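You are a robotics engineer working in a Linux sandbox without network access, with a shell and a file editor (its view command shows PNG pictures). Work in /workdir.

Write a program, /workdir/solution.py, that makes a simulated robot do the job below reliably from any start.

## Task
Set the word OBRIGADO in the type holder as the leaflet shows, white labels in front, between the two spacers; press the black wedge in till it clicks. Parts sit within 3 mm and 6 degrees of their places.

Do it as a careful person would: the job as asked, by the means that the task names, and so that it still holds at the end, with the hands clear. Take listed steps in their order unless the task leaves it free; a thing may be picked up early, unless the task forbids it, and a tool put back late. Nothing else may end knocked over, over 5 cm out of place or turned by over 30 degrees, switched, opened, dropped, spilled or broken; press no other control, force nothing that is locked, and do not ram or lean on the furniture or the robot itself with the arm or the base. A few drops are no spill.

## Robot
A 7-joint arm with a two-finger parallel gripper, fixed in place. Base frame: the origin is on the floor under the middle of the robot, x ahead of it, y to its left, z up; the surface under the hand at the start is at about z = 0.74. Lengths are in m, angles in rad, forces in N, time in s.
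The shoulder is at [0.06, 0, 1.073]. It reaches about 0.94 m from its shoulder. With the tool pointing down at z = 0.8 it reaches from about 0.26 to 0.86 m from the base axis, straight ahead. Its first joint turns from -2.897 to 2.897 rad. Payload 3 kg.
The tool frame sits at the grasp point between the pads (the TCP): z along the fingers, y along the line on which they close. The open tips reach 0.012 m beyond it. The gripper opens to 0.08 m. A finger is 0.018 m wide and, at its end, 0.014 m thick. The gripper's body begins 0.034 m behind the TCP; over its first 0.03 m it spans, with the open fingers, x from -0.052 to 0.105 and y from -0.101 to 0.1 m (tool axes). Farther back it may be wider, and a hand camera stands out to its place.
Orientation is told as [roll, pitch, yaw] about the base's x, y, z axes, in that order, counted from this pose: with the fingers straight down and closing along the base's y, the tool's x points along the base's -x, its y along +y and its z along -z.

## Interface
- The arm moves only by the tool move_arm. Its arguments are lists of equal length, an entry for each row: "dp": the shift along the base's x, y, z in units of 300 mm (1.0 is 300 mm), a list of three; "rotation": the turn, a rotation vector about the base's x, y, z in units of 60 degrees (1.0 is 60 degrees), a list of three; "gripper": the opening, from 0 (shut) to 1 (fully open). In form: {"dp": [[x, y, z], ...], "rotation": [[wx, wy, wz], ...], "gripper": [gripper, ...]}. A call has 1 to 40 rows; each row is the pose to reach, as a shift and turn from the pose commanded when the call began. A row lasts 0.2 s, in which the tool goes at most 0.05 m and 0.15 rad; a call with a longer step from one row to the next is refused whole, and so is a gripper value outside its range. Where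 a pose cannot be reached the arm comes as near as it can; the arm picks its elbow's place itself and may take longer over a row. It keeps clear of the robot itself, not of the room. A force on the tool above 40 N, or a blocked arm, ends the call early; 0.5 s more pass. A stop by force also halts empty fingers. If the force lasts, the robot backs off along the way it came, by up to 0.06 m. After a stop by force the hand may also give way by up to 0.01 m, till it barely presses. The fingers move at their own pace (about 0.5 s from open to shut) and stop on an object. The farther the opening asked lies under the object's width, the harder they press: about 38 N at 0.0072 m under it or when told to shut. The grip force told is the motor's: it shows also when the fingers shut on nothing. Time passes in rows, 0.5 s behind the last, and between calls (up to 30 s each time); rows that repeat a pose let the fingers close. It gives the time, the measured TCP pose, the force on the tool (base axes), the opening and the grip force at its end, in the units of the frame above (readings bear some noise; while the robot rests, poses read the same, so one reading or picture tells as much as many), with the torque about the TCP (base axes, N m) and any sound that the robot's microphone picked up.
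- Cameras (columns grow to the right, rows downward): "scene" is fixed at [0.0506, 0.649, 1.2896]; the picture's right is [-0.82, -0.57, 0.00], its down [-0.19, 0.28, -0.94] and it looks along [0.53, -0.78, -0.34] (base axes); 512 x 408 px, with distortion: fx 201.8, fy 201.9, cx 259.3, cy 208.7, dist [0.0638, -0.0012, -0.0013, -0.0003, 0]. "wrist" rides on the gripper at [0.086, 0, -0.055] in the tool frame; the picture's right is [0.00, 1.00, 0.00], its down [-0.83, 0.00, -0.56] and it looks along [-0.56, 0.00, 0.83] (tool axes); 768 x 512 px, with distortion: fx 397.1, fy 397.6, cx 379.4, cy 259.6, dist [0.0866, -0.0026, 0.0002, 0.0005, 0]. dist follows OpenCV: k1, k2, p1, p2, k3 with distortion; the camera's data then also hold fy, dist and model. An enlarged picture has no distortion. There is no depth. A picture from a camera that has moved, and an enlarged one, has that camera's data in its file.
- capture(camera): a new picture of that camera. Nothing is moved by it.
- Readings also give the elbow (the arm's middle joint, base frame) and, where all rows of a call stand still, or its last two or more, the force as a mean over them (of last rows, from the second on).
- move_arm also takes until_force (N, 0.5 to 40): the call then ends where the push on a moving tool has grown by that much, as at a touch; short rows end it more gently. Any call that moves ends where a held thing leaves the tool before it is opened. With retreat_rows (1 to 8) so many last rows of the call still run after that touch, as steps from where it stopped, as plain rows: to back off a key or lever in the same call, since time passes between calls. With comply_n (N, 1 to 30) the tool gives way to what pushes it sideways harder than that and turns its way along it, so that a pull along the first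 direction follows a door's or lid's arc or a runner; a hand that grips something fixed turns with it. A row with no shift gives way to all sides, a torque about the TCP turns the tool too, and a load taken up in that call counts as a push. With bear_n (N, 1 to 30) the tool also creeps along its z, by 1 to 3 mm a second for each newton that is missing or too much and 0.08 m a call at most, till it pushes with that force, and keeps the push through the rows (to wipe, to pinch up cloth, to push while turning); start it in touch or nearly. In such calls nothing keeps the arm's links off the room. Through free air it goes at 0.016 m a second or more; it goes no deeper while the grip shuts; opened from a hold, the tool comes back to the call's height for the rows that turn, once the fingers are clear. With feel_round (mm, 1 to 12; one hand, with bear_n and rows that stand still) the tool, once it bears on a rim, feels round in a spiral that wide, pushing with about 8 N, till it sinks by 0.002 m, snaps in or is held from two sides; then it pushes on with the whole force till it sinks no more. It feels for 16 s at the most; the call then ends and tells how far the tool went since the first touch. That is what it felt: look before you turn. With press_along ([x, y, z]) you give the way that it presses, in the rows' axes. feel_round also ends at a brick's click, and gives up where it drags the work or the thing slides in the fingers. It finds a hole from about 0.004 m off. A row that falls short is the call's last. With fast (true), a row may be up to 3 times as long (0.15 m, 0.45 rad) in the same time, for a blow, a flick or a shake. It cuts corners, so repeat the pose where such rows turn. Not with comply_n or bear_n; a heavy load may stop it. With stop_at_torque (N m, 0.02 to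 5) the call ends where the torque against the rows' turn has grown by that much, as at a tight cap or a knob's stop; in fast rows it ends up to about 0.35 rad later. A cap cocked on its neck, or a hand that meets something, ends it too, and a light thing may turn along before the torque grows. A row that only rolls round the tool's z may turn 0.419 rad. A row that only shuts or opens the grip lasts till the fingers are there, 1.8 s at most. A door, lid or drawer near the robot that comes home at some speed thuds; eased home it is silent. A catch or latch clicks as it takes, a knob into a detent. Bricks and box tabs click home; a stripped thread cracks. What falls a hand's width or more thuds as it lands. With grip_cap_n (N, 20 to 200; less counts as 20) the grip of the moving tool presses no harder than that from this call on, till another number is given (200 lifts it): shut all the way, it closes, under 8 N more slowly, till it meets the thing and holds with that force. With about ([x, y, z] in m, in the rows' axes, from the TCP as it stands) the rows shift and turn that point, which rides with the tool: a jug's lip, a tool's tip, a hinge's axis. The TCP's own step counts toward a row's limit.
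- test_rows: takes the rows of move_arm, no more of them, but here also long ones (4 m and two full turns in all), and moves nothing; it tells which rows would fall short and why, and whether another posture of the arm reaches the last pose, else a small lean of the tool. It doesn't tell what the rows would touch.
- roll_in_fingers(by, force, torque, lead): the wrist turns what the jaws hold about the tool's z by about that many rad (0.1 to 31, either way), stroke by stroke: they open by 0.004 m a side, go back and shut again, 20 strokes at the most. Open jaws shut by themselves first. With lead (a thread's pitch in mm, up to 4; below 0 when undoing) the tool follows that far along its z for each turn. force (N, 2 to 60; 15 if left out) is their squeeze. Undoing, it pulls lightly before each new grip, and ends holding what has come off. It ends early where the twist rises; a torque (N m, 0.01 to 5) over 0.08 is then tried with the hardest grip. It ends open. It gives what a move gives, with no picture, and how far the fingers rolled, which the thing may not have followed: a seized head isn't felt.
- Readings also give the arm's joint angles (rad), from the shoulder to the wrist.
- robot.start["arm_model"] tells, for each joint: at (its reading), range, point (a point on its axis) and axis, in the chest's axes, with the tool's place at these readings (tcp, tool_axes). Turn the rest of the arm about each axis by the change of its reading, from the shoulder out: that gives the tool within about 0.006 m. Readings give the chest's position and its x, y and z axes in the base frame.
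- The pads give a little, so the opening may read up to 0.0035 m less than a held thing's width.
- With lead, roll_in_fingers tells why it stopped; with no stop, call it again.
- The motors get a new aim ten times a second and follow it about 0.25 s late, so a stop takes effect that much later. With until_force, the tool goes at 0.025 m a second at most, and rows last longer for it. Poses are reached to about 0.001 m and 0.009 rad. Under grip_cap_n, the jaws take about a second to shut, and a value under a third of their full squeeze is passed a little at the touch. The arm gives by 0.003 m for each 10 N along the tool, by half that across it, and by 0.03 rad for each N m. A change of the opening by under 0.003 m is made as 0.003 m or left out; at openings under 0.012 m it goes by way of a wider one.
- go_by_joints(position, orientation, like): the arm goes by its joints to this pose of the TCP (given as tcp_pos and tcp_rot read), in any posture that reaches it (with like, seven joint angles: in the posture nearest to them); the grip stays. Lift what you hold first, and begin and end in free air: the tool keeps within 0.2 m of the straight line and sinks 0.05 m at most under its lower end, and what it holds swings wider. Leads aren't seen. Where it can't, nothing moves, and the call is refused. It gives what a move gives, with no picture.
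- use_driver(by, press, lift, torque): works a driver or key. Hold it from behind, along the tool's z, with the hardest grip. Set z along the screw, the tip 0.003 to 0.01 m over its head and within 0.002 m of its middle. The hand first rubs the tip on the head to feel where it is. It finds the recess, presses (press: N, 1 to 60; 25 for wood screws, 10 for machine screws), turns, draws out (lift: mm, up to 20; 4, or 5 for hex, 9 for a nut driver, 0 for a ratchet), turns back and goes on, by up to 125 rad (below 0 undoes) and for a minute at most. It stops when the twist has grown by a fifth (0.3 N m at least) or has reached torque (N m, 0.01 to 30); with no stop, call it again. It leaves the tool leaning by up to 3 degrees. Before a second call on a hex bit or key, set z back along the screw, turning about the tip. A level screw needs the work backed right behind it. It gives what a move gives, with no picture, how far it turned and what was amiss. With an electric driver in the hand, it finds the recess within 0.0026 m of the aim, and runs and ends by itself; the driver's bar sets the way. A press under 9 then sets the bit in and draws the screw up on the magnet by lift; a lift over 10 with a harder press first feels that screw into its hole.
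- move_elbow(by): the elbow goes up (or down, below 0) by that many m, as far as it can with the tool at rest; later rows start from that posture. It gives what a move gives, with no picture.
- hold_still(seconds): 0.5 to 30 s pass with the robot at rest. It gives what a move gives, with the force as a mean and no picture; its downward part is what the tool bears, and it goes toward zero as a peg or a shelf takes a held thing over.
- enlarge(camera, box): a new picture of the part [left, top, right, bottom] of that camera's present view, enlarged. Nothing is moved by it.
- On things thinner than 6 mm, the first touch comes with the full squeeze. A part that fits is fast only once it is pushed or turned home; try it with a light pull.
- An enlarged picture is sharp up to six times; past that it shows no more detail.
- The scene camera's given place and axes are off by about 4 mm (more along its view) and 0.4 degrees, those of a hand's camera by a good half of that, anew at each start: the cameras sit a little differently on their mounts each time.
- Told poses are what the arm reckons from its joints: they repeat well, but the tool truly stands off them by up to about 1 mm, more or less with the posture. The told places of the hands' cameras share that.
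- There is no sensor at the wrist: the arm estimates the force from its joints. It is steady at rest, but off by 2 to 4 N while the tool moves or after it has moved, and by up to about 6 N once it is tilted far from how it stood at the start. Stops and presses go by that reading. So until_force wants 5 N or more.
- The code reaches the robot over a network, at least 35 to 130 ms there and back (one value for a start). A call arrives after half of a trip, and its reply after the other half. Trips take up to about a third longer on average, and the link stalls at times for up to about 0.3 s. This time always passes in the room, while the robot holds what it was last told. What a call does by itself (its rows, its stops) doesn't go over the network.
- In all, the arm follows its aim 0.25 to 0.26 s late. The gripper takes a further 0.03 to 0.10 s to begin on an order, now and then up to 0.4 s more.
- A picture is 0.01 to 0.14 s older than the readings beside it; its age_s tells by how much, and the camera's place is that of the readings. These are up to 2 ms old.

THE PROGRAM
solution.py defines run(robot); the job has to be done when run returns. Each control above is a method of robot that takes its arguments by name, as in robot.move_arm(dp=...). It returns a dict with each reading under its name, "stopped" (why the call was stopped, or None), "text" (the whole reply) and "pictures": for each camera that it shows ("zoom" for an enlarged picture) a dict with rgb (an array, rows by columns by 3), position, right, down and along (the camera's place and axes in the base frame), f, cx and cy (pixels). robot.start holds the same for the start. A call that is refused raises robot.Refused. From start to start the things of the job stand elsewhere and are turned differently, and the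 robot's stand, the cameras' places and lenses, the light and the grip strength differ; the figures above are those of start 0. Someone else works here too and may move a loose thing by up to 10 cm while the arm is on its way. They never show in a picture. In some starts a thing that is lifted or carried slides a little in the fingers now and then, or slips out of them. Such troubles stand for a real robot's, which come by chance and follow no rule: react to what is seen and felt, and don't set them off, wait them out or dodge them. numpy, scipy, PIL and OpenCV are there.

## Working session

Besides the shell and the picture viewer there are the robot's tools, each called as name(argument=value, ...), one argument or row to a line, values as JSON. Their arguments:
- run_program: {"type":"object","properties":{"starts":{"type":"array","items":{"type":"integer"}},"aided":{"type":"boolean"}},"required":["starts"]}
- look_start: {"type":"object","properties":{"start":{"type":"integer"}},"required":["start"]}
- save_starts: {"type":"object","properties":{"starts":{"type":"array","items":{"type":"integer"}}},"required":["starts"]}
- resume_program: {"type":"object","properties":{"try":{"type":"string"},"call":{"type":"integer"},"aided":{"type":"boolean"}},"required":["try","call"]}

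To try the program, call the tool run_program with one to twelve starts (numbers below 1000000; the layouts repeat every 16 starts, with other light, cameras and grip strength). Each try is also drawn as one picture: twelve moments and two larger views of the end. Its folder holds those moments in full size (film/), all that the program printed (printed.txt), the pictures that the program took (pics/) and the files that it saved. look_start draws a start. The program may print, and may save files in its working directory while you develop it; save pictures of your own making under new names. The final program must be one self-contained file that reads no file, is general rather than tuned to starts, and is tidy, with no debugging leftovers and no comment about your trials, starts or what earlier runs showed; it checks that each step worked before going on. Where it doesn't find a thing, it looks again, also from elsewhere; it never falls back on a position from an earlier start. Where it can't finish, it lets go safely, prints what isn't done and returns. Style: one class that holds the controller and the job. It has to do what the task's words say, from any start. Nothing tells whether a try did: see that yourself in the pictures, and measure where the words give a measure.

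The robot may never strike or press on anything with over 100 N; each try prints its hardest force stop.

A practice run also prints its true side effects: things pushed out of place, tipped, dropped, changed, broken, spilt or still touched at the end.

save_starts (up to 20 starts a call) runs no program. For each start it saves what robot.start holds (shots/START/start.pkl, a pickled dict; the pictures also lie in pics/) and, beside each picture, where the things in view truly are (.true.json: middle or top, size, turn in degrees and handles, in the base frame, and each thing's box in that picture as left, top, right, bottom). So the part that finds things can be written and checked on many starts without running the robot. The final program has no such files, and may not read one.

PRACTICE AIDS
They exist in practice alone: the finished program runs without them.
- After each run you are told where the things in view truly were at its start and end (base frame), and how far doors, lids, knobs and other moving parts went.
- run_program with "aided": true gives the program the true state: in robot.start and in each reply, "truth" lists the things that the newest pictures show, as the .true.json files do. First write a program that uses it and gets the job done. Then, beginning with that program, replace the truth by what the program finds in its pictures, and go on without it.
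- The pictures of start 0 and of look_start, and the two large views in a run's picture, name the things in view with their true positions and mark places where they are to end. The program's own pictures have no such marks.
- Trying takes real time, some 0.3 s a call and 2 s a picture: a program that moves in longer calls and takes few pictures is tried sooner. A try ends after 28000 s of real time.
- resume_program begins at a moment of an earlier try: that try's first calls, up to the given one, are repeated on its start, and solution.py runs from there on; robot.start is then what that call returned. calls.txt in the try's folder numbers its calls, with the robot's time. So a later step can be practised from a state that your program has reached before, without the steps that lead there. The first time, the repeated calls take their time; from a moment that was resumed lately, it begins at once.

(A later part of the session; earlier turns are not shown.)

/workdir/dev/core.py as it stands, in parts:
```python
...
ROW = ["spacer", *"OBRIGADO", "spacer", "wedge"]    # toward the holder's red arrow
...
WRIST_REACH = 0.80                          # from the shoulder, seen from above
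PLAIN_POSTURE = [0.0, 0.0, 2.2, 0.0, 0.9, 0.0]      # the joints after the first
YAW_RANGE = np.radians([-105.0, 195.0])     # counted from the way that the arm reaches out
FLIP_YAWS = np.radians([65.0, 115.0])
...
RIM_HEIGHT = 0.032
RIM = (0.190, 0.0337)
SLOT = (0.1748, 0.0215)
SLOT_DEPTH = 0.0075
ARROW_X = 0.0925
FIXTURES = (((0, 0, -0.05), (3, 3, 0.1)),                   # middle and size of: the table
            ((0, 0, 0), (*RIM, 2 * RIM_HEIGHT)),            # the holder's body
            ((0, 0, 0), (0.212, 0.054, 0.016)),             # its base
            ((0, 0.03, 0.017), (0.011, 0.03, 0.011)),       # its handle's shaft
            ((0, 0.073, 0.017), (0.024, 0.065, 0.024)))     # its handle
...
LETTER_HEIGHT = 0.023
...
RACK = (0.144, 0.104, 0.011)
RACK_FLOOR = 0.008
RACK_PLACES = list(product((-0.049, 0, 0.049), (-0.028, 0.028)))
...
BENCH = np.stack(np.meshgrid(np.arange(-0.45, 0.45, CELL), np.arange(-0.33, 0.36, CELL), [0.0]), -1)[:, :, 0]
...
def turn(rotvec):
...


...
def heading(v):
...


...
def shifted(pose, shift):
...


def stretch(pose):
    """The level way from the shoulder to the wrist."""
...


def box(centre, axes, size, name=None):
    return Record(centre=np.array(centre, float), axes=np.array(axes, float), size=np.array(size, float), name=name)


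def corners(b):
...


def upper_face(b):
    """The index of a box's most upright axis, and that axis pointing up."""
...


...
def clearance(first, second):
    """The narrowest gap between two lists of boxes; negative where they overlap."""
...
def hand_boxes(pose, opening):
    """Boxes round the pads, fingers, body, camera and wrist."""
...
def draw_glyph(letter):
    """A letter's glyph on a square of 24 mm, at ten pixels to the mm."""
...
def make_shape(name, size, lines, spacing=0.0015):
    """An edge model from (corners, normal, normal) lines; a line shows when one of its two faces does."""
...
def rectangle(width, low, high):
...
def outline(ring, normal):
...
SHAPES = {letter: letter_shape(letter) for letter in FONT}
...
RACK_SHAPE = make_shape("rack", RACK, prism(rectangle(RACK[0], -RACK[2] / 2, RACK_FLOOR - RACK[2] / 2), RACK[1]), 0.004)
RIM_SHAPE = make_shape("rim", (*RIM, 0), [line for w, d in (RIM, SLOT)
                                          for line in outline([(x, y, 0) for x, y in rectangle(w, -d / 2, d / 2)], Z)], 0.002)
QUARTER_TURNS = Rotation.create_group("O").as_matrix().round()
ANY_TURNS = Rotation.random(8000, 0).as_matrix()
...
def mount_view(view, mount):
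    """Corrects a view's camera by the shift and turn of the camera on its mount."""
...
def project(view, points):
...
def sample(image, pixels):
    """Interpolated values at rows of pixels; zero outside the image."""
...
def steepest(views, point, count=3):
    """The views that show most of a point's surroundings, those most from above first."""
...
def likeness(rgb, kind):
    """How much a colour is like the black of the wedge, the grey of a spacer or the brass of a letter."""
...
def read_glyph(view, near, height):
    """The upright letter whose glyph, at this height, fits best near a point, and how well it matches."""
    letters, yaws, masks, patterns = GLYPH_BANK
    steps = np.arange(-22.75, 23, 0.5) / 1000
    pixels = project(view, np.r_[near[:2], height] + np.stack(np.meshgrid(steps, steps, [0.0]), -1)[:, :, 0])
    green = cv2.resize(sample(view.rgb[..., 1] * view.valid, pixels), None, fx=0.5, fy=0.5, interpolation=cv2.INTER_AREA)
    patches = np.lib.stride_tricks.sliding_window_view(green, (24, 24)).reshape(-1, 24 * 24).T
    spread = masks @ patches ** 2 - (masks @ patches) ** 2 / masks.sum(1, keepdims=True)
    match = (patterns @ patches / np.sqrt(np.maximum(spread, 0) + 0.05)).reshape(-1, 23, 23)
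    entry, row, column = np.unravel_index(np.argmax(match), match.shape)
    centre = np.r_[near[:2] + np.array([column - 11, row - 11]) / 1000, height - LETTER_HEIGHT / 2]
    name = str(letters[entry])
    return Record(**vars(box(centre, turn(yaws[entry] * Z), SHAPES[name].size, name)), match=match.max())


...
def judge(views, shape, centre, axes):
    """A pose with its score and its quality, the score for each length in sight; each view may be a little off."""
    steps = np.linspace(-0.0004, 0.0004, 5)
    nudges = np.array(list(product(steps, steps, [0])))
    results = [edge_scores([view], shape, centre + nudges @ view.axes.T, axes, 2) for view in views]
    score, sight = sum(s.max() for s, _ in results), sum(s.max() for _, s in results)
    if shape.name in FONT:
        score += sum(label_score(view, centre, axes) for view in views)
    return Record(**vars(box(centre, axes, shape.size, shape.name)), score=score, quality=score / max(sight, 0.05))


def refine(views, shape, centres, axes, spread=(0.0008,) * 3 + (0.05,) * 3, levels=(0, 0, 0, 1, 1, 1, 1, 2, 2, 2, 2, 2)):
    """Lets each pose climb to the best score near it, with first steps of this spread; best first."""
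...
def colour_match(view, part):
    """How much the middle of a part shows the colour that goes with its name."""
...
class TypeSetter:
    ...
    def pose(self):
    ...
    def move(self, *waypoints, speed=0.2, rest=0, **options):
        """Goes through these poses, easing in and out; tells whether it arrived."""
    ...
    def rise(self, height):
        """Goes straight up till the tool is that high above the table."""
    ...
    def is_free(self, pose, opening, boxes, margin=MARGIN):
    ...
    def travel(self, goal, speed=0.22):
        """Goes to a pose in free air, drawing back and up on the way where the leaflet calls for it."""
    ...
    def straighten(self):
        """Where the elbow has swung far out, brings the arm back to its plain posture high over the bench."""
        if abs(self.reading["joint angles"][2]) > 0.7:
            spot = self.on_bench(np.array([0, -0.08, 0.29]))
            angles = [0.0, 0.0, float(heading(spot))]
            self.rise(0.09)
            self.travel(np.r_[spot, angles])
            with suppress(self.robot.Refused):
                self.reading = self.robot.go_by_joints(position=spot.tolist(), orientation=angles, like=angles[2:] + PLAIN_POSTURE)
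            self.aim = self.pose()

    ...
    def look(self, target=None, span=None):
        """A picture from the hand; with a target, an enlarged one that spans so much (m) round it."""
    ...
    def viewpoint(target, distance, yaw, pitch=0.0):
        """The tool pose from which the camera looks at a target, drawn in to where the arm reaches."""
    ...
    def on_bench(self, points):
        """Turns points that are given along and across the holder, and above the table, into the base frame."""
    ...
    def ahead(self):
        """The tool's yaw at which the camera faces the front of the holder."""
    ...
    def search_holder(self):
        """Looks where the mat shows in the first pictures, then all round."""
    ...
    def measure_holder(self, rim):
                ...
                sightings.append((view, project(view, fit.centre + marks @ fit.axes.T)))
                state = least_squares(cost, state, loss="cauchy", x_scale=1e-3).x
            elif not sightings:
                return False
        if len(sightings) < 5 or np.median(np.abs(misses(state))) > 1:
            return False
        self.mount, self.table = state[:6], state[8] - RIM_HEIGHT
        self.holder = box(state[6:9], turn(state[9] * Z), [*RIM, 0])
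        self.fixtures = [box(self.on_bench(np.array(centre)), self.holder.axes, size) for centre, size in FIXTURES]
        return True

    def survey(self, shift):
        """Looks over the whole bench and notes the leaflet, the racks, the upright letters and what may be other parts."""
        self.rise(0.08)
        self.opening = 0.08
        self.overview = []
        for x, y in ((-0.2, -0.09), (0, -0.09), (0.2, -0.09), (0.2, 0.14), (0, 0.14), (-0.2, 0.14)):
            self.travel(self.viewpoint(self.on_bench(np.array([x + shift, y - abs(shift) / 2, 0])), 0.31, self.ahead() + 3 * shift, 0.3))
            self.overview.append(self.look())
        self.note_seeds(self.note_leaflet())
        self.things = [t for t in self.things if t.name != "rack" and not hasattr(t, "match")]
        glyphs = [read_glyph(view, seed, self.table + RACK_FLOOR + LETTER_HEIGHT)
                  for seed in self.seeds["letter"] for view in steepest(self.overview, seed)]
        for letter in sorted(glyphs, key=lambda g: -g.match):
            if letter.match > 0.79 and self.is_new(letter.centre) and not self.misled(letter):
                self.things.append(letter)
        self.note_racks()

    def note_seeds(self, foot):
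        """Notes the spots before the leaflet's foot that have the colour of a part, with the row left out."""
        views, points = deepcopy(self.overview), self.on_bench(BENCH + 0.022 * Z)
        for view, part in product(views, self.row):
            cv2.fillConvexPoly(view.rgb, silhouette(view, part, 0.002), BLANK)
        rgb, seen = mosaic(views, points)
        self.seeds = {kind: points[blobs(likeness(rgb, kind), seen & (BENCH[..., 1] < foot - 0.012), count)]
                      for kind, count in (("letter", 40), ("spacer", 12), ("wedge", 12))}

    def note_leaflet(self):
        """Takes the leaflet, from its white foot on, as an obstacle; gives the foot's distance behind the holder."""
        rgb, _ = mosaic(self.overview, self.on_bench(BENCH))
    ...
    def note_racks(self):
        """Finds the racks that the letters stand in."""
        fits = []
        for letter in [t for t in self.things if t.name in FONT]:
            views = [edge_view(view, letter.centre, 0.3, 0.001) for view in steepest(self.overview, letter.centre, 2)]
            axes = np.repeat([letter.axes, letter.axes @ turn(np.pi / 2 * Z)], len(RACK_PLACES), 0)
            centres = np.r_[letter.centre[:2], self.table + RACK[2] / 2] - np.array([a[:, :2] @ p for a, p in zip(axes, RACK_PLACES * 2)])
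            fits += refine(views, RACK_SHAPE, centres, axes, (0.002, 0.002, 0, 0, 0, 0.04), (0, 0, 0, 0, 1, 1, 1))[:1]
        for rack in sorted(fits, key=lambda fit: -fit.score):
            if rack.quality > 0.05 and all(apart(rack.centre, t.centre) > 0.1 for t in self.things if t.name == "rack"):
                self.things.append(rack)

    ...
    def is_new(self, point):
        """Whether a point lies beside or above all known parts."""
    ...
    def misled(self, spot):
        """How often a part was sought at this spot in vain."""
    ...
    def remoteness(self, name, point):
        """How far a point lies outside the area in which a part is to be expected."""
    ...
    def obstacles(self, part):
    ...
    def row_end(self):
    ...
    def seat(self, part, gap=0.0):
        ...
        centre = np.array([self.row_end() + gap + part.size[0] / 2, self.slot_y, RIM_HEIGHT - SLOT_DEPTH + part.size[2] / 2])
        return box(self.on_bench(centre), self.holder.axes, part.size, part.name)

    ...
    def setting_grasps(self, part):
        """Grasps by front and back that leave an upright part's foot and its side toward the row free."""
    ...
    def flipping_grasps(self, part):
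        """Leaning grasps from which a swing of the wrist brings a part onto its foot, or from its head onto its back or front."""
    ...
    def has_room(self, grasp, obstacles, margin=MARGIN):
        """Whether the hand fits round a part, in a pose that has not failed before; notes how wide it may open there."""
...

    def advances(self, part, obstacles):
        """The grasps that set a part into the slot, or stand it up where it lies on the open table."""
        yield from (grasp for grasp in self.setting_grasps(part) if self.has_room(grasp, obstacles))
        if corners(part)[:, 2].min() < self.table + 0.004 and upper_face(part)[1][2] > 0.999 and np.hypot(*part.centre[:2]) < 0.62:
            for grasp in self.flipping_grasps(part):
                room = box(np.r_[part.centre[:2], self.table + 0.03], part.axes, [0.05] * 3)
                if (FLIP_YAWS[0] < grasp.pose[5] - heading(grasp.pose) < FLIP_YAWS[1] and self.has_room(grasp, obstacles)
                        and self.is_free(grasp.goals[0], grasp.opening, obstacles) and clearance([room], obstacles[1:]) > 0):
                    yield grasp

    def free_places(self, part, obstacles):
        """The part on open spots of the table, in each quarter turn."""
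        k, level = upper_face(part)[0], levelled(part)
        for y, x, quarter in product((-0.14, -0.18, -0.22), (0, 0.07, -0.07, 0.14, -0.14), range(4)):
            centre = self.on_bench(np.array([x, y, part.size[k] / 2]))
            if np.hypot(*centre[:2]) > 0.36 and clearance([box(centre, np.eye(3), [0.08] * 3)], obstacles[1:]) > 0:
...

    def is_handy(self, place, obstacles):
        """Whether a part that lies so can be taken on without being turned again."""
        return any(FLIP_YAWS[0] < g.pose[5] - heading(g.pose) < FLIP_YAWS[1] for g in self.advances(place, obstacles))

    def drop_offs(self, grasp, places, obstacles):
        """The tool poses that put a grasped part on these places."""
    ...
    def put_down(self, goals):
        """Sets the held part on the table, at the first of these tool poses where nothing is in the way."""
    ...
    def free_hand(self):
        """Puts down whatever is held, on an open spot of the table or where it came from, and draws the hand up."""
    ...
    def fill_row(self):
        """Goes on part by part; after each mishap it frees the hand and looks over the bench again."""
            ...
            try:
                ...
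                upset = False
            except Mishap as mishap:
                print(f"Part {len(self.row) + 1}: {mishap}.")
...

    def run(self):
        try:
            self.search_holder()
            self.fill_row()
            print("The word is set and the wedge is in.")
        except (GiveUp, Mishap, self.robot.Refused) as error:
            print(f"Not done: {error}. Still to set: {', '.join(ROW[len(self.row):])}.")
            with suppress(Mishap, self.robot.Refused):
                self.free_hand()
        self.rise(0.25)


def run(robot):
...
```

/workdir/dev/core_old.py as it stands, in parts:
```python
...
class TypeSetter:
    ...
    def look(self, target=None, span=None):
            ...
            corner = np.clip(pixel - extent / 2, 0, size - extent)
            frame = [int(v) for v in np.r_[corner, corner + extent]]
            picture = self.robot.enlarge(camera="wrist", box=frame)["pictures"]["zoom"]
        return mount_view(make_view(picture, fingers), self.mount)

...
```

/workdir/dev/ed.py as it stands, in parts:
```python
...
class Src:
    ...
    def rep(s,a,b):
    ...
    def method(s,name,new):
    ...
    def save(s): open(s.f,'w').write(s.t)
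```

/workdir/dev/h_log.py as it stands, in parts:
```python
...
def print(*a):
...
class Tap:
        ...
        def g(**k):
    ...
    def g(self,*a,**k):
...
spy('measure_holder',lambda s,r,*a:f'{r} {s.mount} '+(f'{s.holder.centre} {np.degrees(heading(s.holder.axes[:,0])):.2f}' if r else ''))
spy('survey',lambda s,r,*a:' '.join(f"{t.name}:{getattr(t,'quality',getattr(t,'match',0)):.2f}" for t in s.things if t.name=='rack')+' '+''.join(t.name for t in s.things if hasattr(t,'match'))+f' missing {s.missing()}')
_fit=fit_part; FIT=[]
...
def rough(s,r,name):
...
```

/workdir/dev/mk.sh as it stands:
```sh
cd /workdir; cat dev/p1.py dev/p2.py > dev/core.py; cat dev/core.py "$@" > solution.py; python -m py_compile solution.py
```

View /workdir/view/a.png

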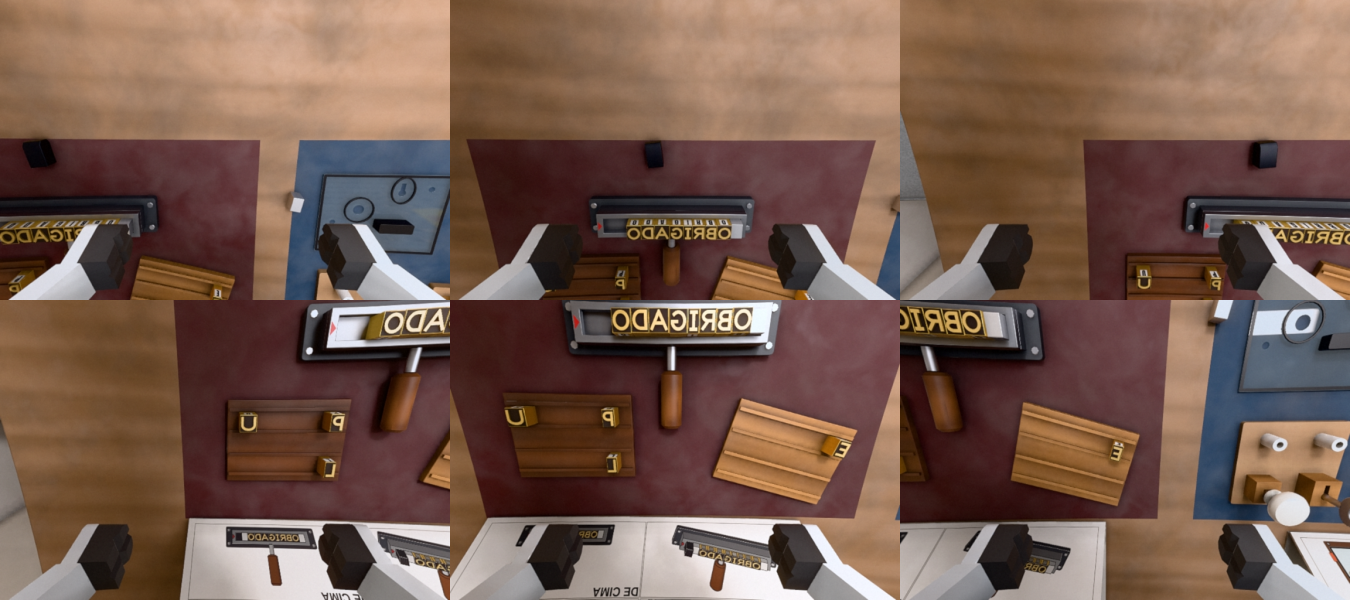

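```bash
cd /workdir && python - <<'E'
import re,glob,collections,numpy as np
C=collections.Counter(); W=collections.defaultdict(list)
for f in sorted(glob.glob('runs/0[23]*/log.txt')):
    name=None
    for l in open(f):
        m=re.match(r'#\d+ inspect (\w+) \[.*up \[(.*?)\] q (\S+) v(\d) \| (.*) d .* tilt (\d+)',l)
        if m:
            name=m.group(1); up=np.abs(np.array(m.group(2).split(),float))
            if name=='spacer': C['xyz'[up.argmax()] if up.max()>.98 else 't',int(m.group(6)),m.group(4)]+=1
        m=re.match(r'#\d+ pick w (\S+) of (\S+)',l)
        if m: W[(name if name in('spacer','wedge','I') else 'L',m.group(2))].append(float(m.group(1)))
print(sorted(C.items()))
for k,v in sorted(W.items()): print(k,len(v),min(v),np.median(v),max(v))
E
awk 'length>120' dev/core.py | wc -l; awk '{ if (length>m) m=length } END {print m}' dev/core.py
```

```text
[(('t', 57, '2'), 2), (('t', 57, '3'), 2), (('t', 90, '2'), 2), (('x', 90, '2'), 11), (('y', 90, '2'), 3), (('y', 90, '3'), 2), (('z', 0, '2'), 96), (('z', 175, '2'), 2), (('z', 180, '2'), 1)]
('I', '0.0110') 6 0.01 0.01035 0.0104
('I', '0.0200') 24 0.0191 0.0192 0.0195
('I', '0.0230') 4 0.0223 0.022449999999999998 0.0226
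('L', '0.0110') 7 0.01 0.0101 0.0104
('L', '0.0140') 2 0.013 0.0132 0.0134
('L', '0.0146') 13 0.0136 0.0139 0.014
('L', '0.0151') 7 0.0145 0.0148 0.015
('L', '0.0161') 22 0.0153 0.0156 0.0159
('L', '0.0168') 20 0.0161 0.0164 0.0165
('L', '0.0178') 56 0.0169 0.0172 0.0174
('L', '0.0186') 23 0.0178 0.018 0.0182
('L', '0.0200') 496 0.019 0.0194 0.0255
('L', '0.0230') 22 0.0222 0.02275 0.0289
('L', '0.0320') 2 0.0314 0.0315 0.0316
('spacer', '0.0140') 9 0.0129 0.0132 0.0134
('spacer', '0.0186') 4 0.0182 0.0184 0.025
('spacer', '0.0200') 54 0.0189 0.0192 0.0193
('wedge', '0.0160') 1 0.0154 0.0154 0.0154
('wedge', '0.0200') 37 0.0192 0.0196 0.0196
('wedge', '0.0320') 10 0.031 0.0314 0.0316
46
138
```

```bash
cd /workdir && awk 'length>120 {print FILENAME":"FNR": "$0}' dev/p1.py dev/p2.py
```

```text
dev/p1.py:63: GRASP_WAYS = sorted(product((0, 0.3, -0.3, 0.6, -0.6), (0, 0.25, -0.25, 0.5, -0.5), (0, 0.003, -0.003, 0.006, -0.006, 0.009, -0.009),
dev/p1.py:231:         glyph, mask = (cv2.resize(cv2.warpAffine(np.float32(image), warp, (241, 241)), (24, 24), interpolation=cv2.INTER_AREA).ravel()
dev/p1.py:267:             + [([ring[k - 1] + s * half, p + s * half], sides[k - 1], s * Y) for k, p in enumerate(ring) for s in (-1, 1)])
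dev/p1.py:285:                                           for line in outline([(x, y, 0) for x, y in rectangle(w, -d / 2, d / 2)], Z)], 0.002)
dev/p1.py:314:         maps = cv2.initUndistortRectifyMap(lens, np.array(picture["dist"], float), None, lens, valid.shape[::-1], cv2.CV_32F)
dev/p1.py:319:     view = Record(rgb=rgb, valid=valid, f=lens.diagonal()[:2], c=lens[:2, 2], told=(position, axes), position=position, axes=axes)
dev/p1.py:351:     return np.concatenate([cv2.remap(image, pixels[k:k + 30000], None, cv2.INTER_LINEAR) for k in range(0, len(pixels), 30000)])
dev/p1.py:395:     green = cv2.resize(sample(view.rgb[..., 1] * view.valid, pixels), None, fx=0.5, fy=0.5, interpolation=cv2.INTER_AREA)
dev/p1.py:412:     tone = cv2.warpAffine(cv2.GaussianBlur(np.sqrt(view.rgb), (0, 0), max(0.7, 0.8 / scale)), warp, size, flags=cv2.INTER_CUBIC)
dev/p1.py:413:     valid = cv2.erode(cv2.warpAffine(view.valid, warp, size, flags=cv2.INTER_NEAREST), np.ones((5, 5))).astype(np.float32)
dev/p1.py:422:     return Record(position=view.position, axes=view.axes, f=view.f * scale, c=view.c * scale + shift, fields=fields, tone=tone)
dev/p1.py:438:         field = sample(view.fields[level], np.dstack([c * float(f) + float(middle) for c, f, middle in zip((x, y), view.f, view.c)]))
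dev/p1.py:449:     spots = np.array([[(x, -DEPTH / 2, z + dz) for x in (-0.0035, 0.0035) for dz in (-0.002, 0, 0.002)] for z in (0.0033, -0.007)])
dev/p1.py:466: def refine(views, shape, centres, axes, spread=(0.0008,) * 3 + (0.05,) * 3, levels=(0, 0, 0, 1, 1, 1, 1, 2, 2, 2, 2, 2)):
dev/p1.py:493:     centres = np.r_[near[:2], np.mean(floors) + 0.012] + np.random.default_rng(0).uniform(-0.009, 0.009, (len(ANY_TURNS), 3))
dev/p1.py:515:         return colour_match(view, box(fit.centre + part.size[2] / 2 * Z, part.axes, part.size * (1, 1, 0), part.name)) > 0.1
dev/p1.py:525:     rough = search(views, RIM_SHAPE, np.tile(centre, (len(turns), 1)), turns, 0.014, spread=(0.001, 0.001, 0.002, 0.01, 0.01, 0.01))[0]
dev/p1.py:526:     return refine(views, RIM_SHAPE, rough.centre[None], rough.axes[None], (0.0003, 0.0003, 0.0006, 0.006, 0.006, 0.002), (2,) * 10)[0]
dev/p2.py:88:         in_range = YAW_RANGE[0] <= pose[5] - heading(pose) <= YAW_RANGE[1] and np.linalg.norm(stretch(pose)) < WRIST_REACH + 0.015
dev/p2.py:109:                 self.reading = self.robot.go_by_joints(position=spot.tolist(), orientation=angles, like=angles[2:] + PLAIN_POSTURE)
dev/p2.py:132:             picture = self.robot.enlarge(camera="wrist", box=[int(v) for v in np.r_[corner, corner + extent]])["pictures"]["zoom"]
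dev/p2.py:162:             self.move(*(np.array([radius * np.cos(b), radius * np.sin(b), self.table + 0.29, 0, 0, b]) for b in swing), rest=1)
dev/p2.py:176:             return np.concatenate([(project(mount_view(view, s[:6]), points) - seen).ravel() for view, seen in sightings])
dev/p2.py:181:         for side, pitch, distance, along in ((0, 0.1, 0.27, 0), (0, 0.1, 0.26, -0.09), (0, 0.1, 0.26, 0.09), (0, 0.45, 0.21, 0),
dev/p2.py:182:                                              (-1.1, 0, 0.22, 0), (0.6, -0.1, 0.2, 0), (1.57, 0, 0.2, 0), (2.4, 0.1, 0.22, 0)):
dev/p2.py:200:         """Looks over the whole bench and notes the leaflet, the racks, the upright letters and what may be other parts."""
dev/p2.py:205:             self.travel(self.viewpoint(self.on_bench(np.array([x + shift, y - abs(shift) / 2, 0])), 0.31, self.ahead() + 3 * shift, 0.3))
dev/p2.py:228:         white = cv2.morphologyEx(np.uint8((likeness(rgb, "spacer") > 0.3) & (BENCH[..., 1] > 0.1)), cv2.MORPH_OPEN, np.ones((3, 25)))
dev/p2.py:233:         slope, foot = least_squares(lambda line: line[0] * x + line[1] - y, [0, np.median(y)], loss="cauchy", f_scale=0.002).x
dev/p2.py:235:         self.fixtures[len(FIXTURES):] = [box(self.on_bench((foot - 0.012) * Y) + axes @ (0, 0.05, 0.15), axes, (1.2, 0.1, 0.4))]
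dev/p2.py:244:             centres = np.r_[letter.centre[:2], self.table + RACK[2] / 2] - np.array([a[:, :2] @ p for a, p in zip(axes, RACK_PLACES * 2)])
dev/p2.py:258:         return all(apart(point, t.centre) > 0.014 or point[2] > t.centre[2] + 0.015 for t in self.things + self.row if t.name != "rack")
dev/p2.py:286:         seeds = sorted(filter(self.is_new, self.seeds.get(name, self.seeds["letter"])), key=lambda seed: self.remoteness(name, seed))[:8]
dev/p2.py:288:             line = self.on_bench(np.outer(self.row_end() + 0.011 + 0.017 * np.arange(-10, 10), X) + (RIM_HEIGHT + 0.01) * Z)
dev/p2.py:289:             seeds += [seed for seed in (self.last_seen[name], *filter(self.is_over_holder, line)) if not self.remoteness(name, seed)]
dev/p2.py:392:         centre = np.array([self.row_end() + gap + part.size[0] / 2, self.slot_y, RIM_HEIGHT - SLOT_DEPTH + part.size[2] / 2])
dev/p2.py:412:         """Leaning grasps from which a swing of the wrist brings a part onto its foot, or from its head onto its back or front."""
dev/p2.py:438:         """Whether the hand fits round a part, in a pose that has not failed before; notes how wide it may open there."""
dev/p2.py:444:             if all(self.is_free(shifted(grasp.pose, height * Z), opening, obstacles, margin) for height, opening in stages):
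dev/p2.py:451:         if corners(part)[:, 2].min() < self.table + 0.004 and upper_face(part)[1][2] > 0.999 and np.hypot(*part.centre[:2]) < 0.62:
dev/p2.py:454:                 if (FLIP_YAWS[0] < grasp.pose[5] - heading(grasp.pose) < FLIP_YAWS[1] and self.has_room(grasp, obstacles)
dev/p2.py:455:                         and self.is_free(grasp.goals[0], grasp.opening, obstacles) and clearance([room], obstacles[1:]) > 0):
dev/p2.py:480:         """The next grasp of a part: with no goals it sets it in the slot, else it puts it down at one of those tool poses."""
dev/p2.py:482:         for grasp in sorted([] if aside else self.advances(part, obstacles), key=lambda g: abs(g.pose[5] - self.ahead() - np.pi / 2)):
dev/p2.py:591:             if self.clicked or self.reading["ft_force"][2] > limit or not self.move(shifted(self.aim, -0.001 * Z), speed=0.02):
dev/p2.py:619:             self.put_down(self.drop_offs(self.held, self.free_places(self.held.part, obstacles), obstacles) + [self.held.pose])
```

```bash
cd /workdir && cp dev/p1.py dev/p1_ok4.py && cp dev/p2.py dev/p2_ok4.py && python - <<'E'
exec(open('dev/ed.py').read()); s=Src('dev/p1.py')
s.rep('''GRASP_WAYS = sorted(product((0, 0.3, -0.3, 0.6, -0.6), (0, 0.25, -0.25, 0.5, -0.5), (0, 0.003, -0.003, 0.006, -0.006, 0.009, -0.009),
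                            (0.012, 0.009, 0.006, 0.004), (0.014, 0.007, 0.004)),
''','''GRASP_WAYS = sorted(product((0, 0.3, -0.3, 0.6, -0.6), (0, 0.25, -0.25, 0.5, -0.5),
                            (0, 0.003, -0.003, 0.006, -0.006, 0.009, -0.009),
                            (0.012, 0.009, 0.006, 0.004), (0.014, 0.007, 0.004)),
''')
s.rep('''def box(centre, axes, size, name=None):
    return Record(centre=np.array(centre, float), axes=np.array(axes, float), size=np.array(size, float), name=name)
''','''def box(centre, axes, size, name=None, **facts):
    centre, axes, size = (np.array(values, float) for values in (centre, axes, size))
    return Record(centre=centre, axes=axes, size=size, name=name, surveyed=False, **facts)
''')
s.rep('''        glyph, mask = (cv2.resize(cv2.warpAffine(np.float32(image), warp, (241, 241)), (24, 24), interpolation=cv2.INTER_AREA).ravel()
                       for image in (draw_glyph(letter), body))
''','''        turned = (cv2.warpAffine(np.float32(image), warp, (241, 241)) for image in (draw_glyph(letter), body))
        glyph, mask = (cv2.resize(image, (24, 24), interpolation=cv2.INTER_AREA).ravel() for image in turned)
''')
s.rep('''            + [([ring[k - 1] + s * half, p + s * half], sides[k - 1], s * Y) for k, p in enumerate(ring) for s in (-1, 1)])
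''','''            + [([ring[k - 1] + s * half, p + s * half], sides[k - 1], s * Y)
               for k, p in enumerate(ring) for s in (-1, 1)])
''')
s.rep('''RIM_SHAPE = make_shape("rim", (*RIM, 0), [line for w, d in (RIM, SLOT)
                                          for line in outline([(x, y, 0) for x, y in rectangle(w, -d / 2, d / 2)], Z)], 0.002)
''','''RIM_SHAPE = make_shape("rim", (*RIM, 0), [
    line for w, d in (RIM, SLOT) for line in outline([(x, y, 0) for x, y in rectangle(w, -d / 2, d / 2)], Z)], 0.002)
''')
s.rep('''        maps = cv2.initUndistortRectifyMap(lens, np.array(picture["dist"], float), None, lens, valid.shape[::-1], cv2.CV_32F)
''','''        distortion = np.array(picture["dist"], float)
        maps = cv2.initUndistortRectifyMap(lens, distortion, None, lens, valid.shape[::-1], cv2.CV_32F)
''')
s.rep('''c=lens[:2, 2], told=(position, axes), position=position, axes=axes)
''','''c=lens[:2, 2],
                  told=(position, axes), position=position, axes=axes)
''')
s.rep('''    return np.concatenate([cv2.remap(image, pixels[k:k + 30000], None, cv2.INTER_LINEAR) for k in range(0, len(pixels), 30000)])
''','''    return np.concatenate([cv2.remap(image, pixels[k:k + 30000], None, cv2.INTER_LINEAR)
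                           for k in range(0, len(pixels), 30000)])
''')
s.rep('''    green = cv2.resize(sample(view.rgb[..., 1] * view.valid, pixels), None, fx=0.5, fy=0.5, interpolation=cv2.INTER_AREA)
''','''    green = cv2.resize(sample(view.rgb[..., 1] * view.valid, pixels), (46, 46), interpolation=cv2.INTER_AREA)
''')
s.rep('''Record(**vars(box(centre, turn(yaws[entry] * Z), SHAPES[name].size, name)), match=match.max())''','''box(centre, turn(yaws[entry] * Z), SHAPES[name].size, name, match=match.max())''')
s.rep('''    tone = cv2.warpAffine(cv2.GaussianBlur(np.sqrt(view.rgb), (0, 0), max(0.7, 0.8 / scale)), warp, size, flags=cv2.INTER_CUBIC)
    valid = cv2.erode(cv2.warpAffine(view.valid, warp, size, flags=cv2.INTER_NEAREST), np.ones((5, 5))).astype(np.float32)
''','''    smooth = cv2.GaussianBlur(np.sqrt(view.rgb), (0, 0), max(0.7, 0.8 / scale))
    tone = cv2.warpAffine(smooth, warp, size, flags=cv2.INTER_CUBIC)
    valid = np.float32(cv2.erode(cv2.warpAffine(view.valid, warp, size, flags=cv2.INTER_NEAREST), np.ones((5, 5))))
''')
s.rep('''    return Record(position=view.position, axes=view.axes, f=view.f * scale, c=view.c * scale + shift, fields=fields, tone=tone)
''','''    return Record(position=view.position, axes=view.axes, f=view.f * scale, c=view.c * scale + shift,
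                  fields=fields, tone=tone)
''')
s.rep('''        field = sample(view.fields[level], np.dstack([c * float(f) + float(middle) for c, f, middle in zip((x, y), view.f, view.c)]))
''','''        pixels = np.dstack([c * float(f) + float(middle) for c, f, middle in zip((x, y), view.f, view.c)])
        field = sample(view.fields[level], pixels)
''')
s.rep('''for dz in (-0.002, 0, 0.002)] for z in (0.0033, -0.007)])
''','''for dz in (-0.002, 0, 0.002)]
                      for z in (0.0033, -0.007)])
''')
s.rep('''Record(**vars(box(centre, axes, shape.size, shape.name)), score=score, quality=score / max(sight, 0.05))''','''box(centre, axes, shape.size, shape.name, score=score, quality=score / max(sight, 0.05))''')
s.rep('''levels=(0, 0, 0, 1, 1, 1, 1, 2, 2, 2, 2, 2)):''','''levels=(0,) * 3 + (1,) * 4 + (2,) * 5):''')
s.rep('''    centres = np.r_[near[:2], np.mean(floors) + 0.012] + np.random.default_rng(0).uniform(-0.009, 0.009, (len(ANY_TURNS), 3))
''','''    scatter = np.random.default_rng(0).uniform(-0.009, 0.009, (len(ANY_TURNS), 3))
    centres = np.r_[near[:2], np.mean(floors) + 0.012] + scatter
''')
s.rep('''        return colour_match(view, box(fit.centre + part.size[2] / 2 * Z, part.axes, part.size * (1, 1, 0), part.name)) > 0.1
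''','''        top = box(fit.centre + part.size[2] / 2 * Z, part.axes, part.size * (1, 1, 0), part.name)
        return colour_match(view, top) > 0.1
''')
s.rep('''turns, 0.014, spread=(0.001, 0.001, 0.002, 0.01, 0.01, 0.01))[0]
    return refine(views, RIM_SHAPE, rough.centre[None], rough.axes[None], (0.0003, 0.0003, 0.0006, 0.006, 0.006, 0.002), (2,) * 10)[0]
''','''turns, 0.014,
                   spread=(0.001, 0.001, 0.002, 0.01, 0.01, 0.01))[0]
    return refine(views, RIM_SHAPE, rough.centre[None], rough.axes[None],
                  spread=(0.0003, 0.0003, 0.0006, 0.006, 0.006, 0.002), levels=(2,) * 10)[0]
''')
s.rep('''ARROW_X = 0.0925
''','''ARROW_X = 0.0925
RIM_VIEWS = ((0, 0.1, 0.27, 0), (0, 0.1, 0.26, -0.09),      # the camera's side, pitch, distance and shift along the rim
             (0, 0.1, 0.26, 0.09), (0, 0.45, 0.21, 0), (-1.1, 0, 0.22, 0),
             (0.6, -0.1, 0.2, 0), (1.57, 0, 0.2, 0), (2.4, 0.1, 0.22, 0))
''')
s.rep('''def box(centre,''','''def suits_flip(pose):
    """Whether the wrist can swing freely about the jaws' line in this pose."""
    return FLIP_YAWS[0] < pose[5] - heading(pose) < FLIP_YAWS[1]


def box(centre,''')
s.save()

s=Src('dev/p2.py')
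s.rep('''        in_range = YAW_RANGE[0] <= pose[5] - heading(pose) <= YAW_RANGE[1] and np.linalg.norm(stretch(pose)) < WRIST_REACH + 0.015
        return in_range and clearance(hand_boxes(pose, opening), boxes) > margin
''','''        return (YAW_RANGE[0] <= pose[5] - heading(pose) <= YAW_RANGE[1]
                and np.linalg.norm(stretch(pose)) < WRIST_REACH + 0.015
                and clearance(hand_boxes(pose, opening), boxes) > margin)
''')
s.rep('''            spot = self.on_bench(np.array([0, -0.08, 0.29]))
            angles = [0.0, 0.0, float(heading(spot))]
''','''            spot = self.on_bench([0, -0.08, 0.29]).tolist()
            angles = [0.0, 0.0, float(heading(spot))]
''')
s.rep('''position=spot.tolist(), orientation''','''position=spot, orientation''')
s.rep('''            picture = self.robot.enlarge(camera="wrist", box=[int(v) for v in np.r_[corner, corner + extent]])["pictures"]["zoom"]
''','''            frame = [int(v) for v in np.r_[corner, corner + extent]]
            picture = self.robot.enlarge(camera="wrist", box=frame)["pictures"]["zoom"]
''')
s.rep('''            self.move(*(np.array([radius * np.cos(b), radius * np.sin(b), self.table + 0.29, 0, 0, b]) for b in swing), rest=1)
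''','''            way = [np.array([radius * np.cos(b), radius * np.sin(b), self.table + 0.29, 0, 0, b]) for b in swing]
            self.move(*way, rest=1)
''')
s.rep('''            return np.concatenate([(project(mount_view(view, s[:6]), points) - seen).ravel() for view, seen in sightings])
''','''            return np.ravel([project(mount_view(view, s[:6]), points) - seen for view, seen in sightings])
''')
s.rep('''((0, 0.1, 0.27, 0), (0, 0.1, 0.26, -0.09), (0, 0.1, 0.26, 0.09), (0, 0.45, 0.21, 0),
                                             (-1.1, 0, 0.22, 0), (0.6, -0.1, 0.2, 0), (1.57, 0, 0.2, 0), (2.4, 0.1, 0.22, 0)):''','RIM_VIEWS:')
s.rep('box(self.on_bench(np.array(centre)), self','box(self.on_bench(centre), self')
s.method('survey','''
    def survey(self, shift):
        """Looks over the bench and notes the leaflet, the racks, the upright letters and what may be other parts."""
        self.rise(0.08)
        self.opening = 0.08
        self.overview = []
        for x, y in ((-0.2, -0.09), (0, -0.09), (0.2, -0.09), (0.2, 0.14), (0, 0.14), (-0.2, 0.14)):
            target = self.on_bench([x + shift, y - abs(shift) / 2, 0])
            self.travel(self.viewpoint(target, 0.31, self.ahead() + 3 * shift, 0.3))
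            self.overview.append(self.look())
        self.things = [t for t in self.things if not t.surveyed]
        self.note_seeds(self.note_leaflet())
        self.note_letters()
        self.note_racks()

    def note(self, thing):
        """Keeps a thing that is known from the survey alone, till the next survey."""
        thing.surveyed = True
        self.things.append(thing)

    def note_letters(self):
        """Reads the letters that stand upright in the racks."""
        glyphs = [read_glyph(view, seed, self.table + RACK_FLOOR + LETTER_HEIGHT)
                  for seed in self.seeds["letter"] for view in steepest(self.overview, seed)]
        for letter in sorted(glyphs, key=lambda g: -g.match):
            if letter.match > 0.79 and self.is_new(letter.centre) and not self.misled(letter):
                self.note(letter)
''')
s.rep('''                self.things.append(rack)''','''                self.note(rack)''')
s.rep('''        white = cv2.morphologyEx(np.uint8((likeness(rgb, "spacer") > 0.3) & (BENCH[..., 1] > 0.1)), cv2.MORPH_OPEN, np.ones((3, 25)))
''','''        white = np.uint8((likeness(rgb, "spacer") > 0.3) & (BENCH[..., 1] > 0.1))
        white = cv2.morphologyEx(white, cv2.MORPH_OPEN, np.ones((3, 25)))
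''')
s.rep('''least_squares(lambda line: line[0] * x + line[1] - y, [0, np.median(y)], loss="cauchy", f_scale=0.002).x''','''least_squares(lambda p: p[0] * x + p[1] - y, [0, np.median(y)], loss="cauchy", f_scale=0.002).x''')
s.rep('''        self.fixtures[len(FIXTURES):] = [box(self.on_bench((foot - 0.012) * Y) + axes @ (0, 0.05, 0.15), axes, (1.2, 0.1, 0.4))]
''','''        centre = self.on_bench((foot - 0.012) * Y) + axes @ (0, 0.05, 0.15)
        self.fixtures[len(FIXTURES):] = [box(centre, axes, (1.2, 0.1, 0.4))]
''')
s.rep('''            centres = np.r_[letter.centre[:2], self.table + RACK[2] / 2] - np.array([a[:, :2] @ p for a, p in zip(axes, RACK_PLACES * 2)])
''','''            offsets = np.array([a[:, :2] @ place for a, place in zip(axes, RACK_PLACES * 2)])
            centres = np.r_[letter.centre[:2], self.table + RACK[2] / 2] - offsets
''')
s.rep('''point[2] > t.centre[2] + 0.015 for t in self.things''','''point[2] > t.centre[2] + 0.015
                   for t in self.things''')
s.rep('''        seeds = sorted(filter(self.is_new, self.seeds.get(name, self.seeds["letter"])), key=lambda seed: self.remoteness(name, seed))[:8]
        if name in self.last_seen:
            line = self.on_bench(np.outer(self.row_end() + 0.011 + 0.017 * np.arange(-10, 10), X) + (RIM_HEIGHT + 0.01) * Z)
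            seeds += [seed for seed in (self.last_seen[name], *filter(self.is_over_holder, line)) if not self.remoteness(name, seed)]
''','''        seeds = filter(self.is_new, self.seeds.get(name, self.seeds["letter"]))
        seeds = sorted(seeds, key=lambda seed: self.remoteness(name, seed))[:8]
        if name in self.last_seen:
            line = [self.on_bench([self.row_end() + 0.011 + 0.017 * k, 0, RIM_HEIGHT + 0.01]) for k in range(-10, 10)]
            likely = (self.last_seen[name], *filter(self.is_over_holder, line))
            seeds += [seed for seed in likely if not self.remoteness(name, seed)]
''')
s.rep('''        centre = np.array([self.row_end() + gap + part.size[0] / 2, self.slot_y, RIM_HEIGHT - SLOT_DEPTH + part.size[2] / 2])
''','''        centre = [self.row_end() + gap + part.size[0] / 2, self.slot_y, RIM_HEIGHT - SLOT_DEPTH + part.size[2] / 2]
''')
s.rep('''"""Leaning grasps from which a swing of the wrist brings a part onto its foot, or from its head onto its back or front."""''','''"""Leaning grasps from which a swing of the wrist brings a part onto its foot, or off its head."""''')
s.rep('''"""Whether the hand fits round a part, in a pose that has not failed before; notes how wide it may open there."""''','''"""Whether the hand fits round a part, in a pose that has not failed before; notes how wide it may open."""''')
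s.rep('''            if all(self.is_free(shifted(grasp.pose, height * Z), opening, obstacles, margin) for height, opening in stages):
''','''            if all(self.is_free(shifted(grasp.pose, lift * Z), gap, obstacles, margin) for lift, gap in stages):
''')
s.method('advances','''
    def advances(self, part, obstacles):
        """The grasps that set a part into the slot, or stand it up where it lies on the open table."""
        yield from (grasp for grasp in self.setting_grasps(part) if self.has_room(grasp, obstacles))
        lies_flat = corners(part)[:, 2].min() < self.table + 0.004 and upper_face(part)[1][2] > 0.999
        room = box(np.r_[part.centre[:2], self.table + 0.03], part.axes, [0.05] * 3)
        if lies_flat and np.hypot(*part.centre[:2]) < 0.62 and clearance([room], obstacles[1:]) > 0:
            for grasp in self.flipping_grasps(part):
                if (suits_flip(grasp.pose) and self.has_room(grasp, obstacles)
                        and self.is_free(grasp.goals[0], grasp.opening, obstacles)):
                    yield grasp
''')
s.rep('''any(FLIP_YAWS[0] < g.pose[5] - heading(g.pose) < FLIP_YAWS[1] for g in self.advances(place, obstacles))''','''any(suits_flip(grasp.pose) for grasp in self.advances(place, obstacles))''')
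s.rep('''self.on_bench(np.array([x, y, part.size[k] / 2]))''','''self.on_bench([x, y, part.size[k] / 2])''')
s.rep('''"""The next grasp of a part: with no goals it sets it in the slot, else it puts it down at one of those tool poses."""''','''"""The next grasp of a part: it is put down at one of the grasp's goals or, with none, set in the slot."""''')
s.rep('''        for grasp in sorted([] if aside else self.advances(part, obstacles), key=lambda g: abs(g.pose[5] - self.ahead() - np.pi / 2)):
''','''        direct = [] if aside else self.advances(part, obstacles)
        for grasp in sorted(direct, key=lambda g: abs(g.pose[5] - self.ahead() - np.pi / 2)):
''')
s.rep('''            if self.clicked or self.reading["ft_force"][2] > limit or not self.move(shifted(self.aim, -0.001 * Z), speed=0.02):
                return
''','''            done = self.clicked or self.reading["ft_force"][2] > limit
            if done or not self.move(shifted(self.aim, -0.001 * Z), speed=0.02):
                return
''')
s.rep('''            self.put_down(self.drop_offs(self.held, self.free_places(self.held.part, obstacles), obstacles) + [self.held.pose])
''','''            places = self.free_places(self.held.part, obstacles)
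            self.put_down(self.drop_offs(self.held, places, obstacles) + [self.held.pose])
''')
s.rep('''            except Mishap as mishap:''','''            except (Mishap, self.robot.Refused) as mishap:''')
s.method('run','''
    def run(self):
        try:
            self.search_holder()
            self.fill_row()
            print("The word is set and the wedge is in.")
        except Exception as error:
            print(f"Not done: {error}. Still to set: {', '.join(ROW[len(self.row):])}.")
        with suppress(Mishap, self.robot.Refused):
            self.free_hand()
        self.rise(0.25)
''')
s.save()
E
sed -i "s/if hasattr(t,'match'))/if t.surveyed and t.name!='rack')/" dev/h_log.py
sh dev/mk.sh dev/h_log.py; awk 'length>120 {print FILENAME":"FNR": "$0}' dev/p1.py dev/p2.py; python -m pyflakes dev/core.py 2>&1 | head; python -c "
import numpy as np; print(len(np.arange(-22.75, 23, 0.5)))"
```

```text
dev/p2.py:110:                 self.reading = self.robot.go_by_joints(position=spot, orientation=angles, like=angles[2:] + PLAIN_POSTURE)
python3.13: No module named pyflakes
92
```

```bash
cd /workdir && python - <<'E'
exec(open('dev/ed.py').read()); s=Src('dev/p2.py')
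s.rep('''            angles = [0.0, 0.0, float(heading(spot))]
''','''            angles = [0.0, 0.0, float(heading(spot))]
            joints = angles[2:] + PLAIN_POSTURE
''')
s.rep('like=angles[2:] + PLAIN_POSTURE)','like=joints)')
s.save()
E
sh dev/mk.sh dev/h_log.py
```

```text
(no output)
```

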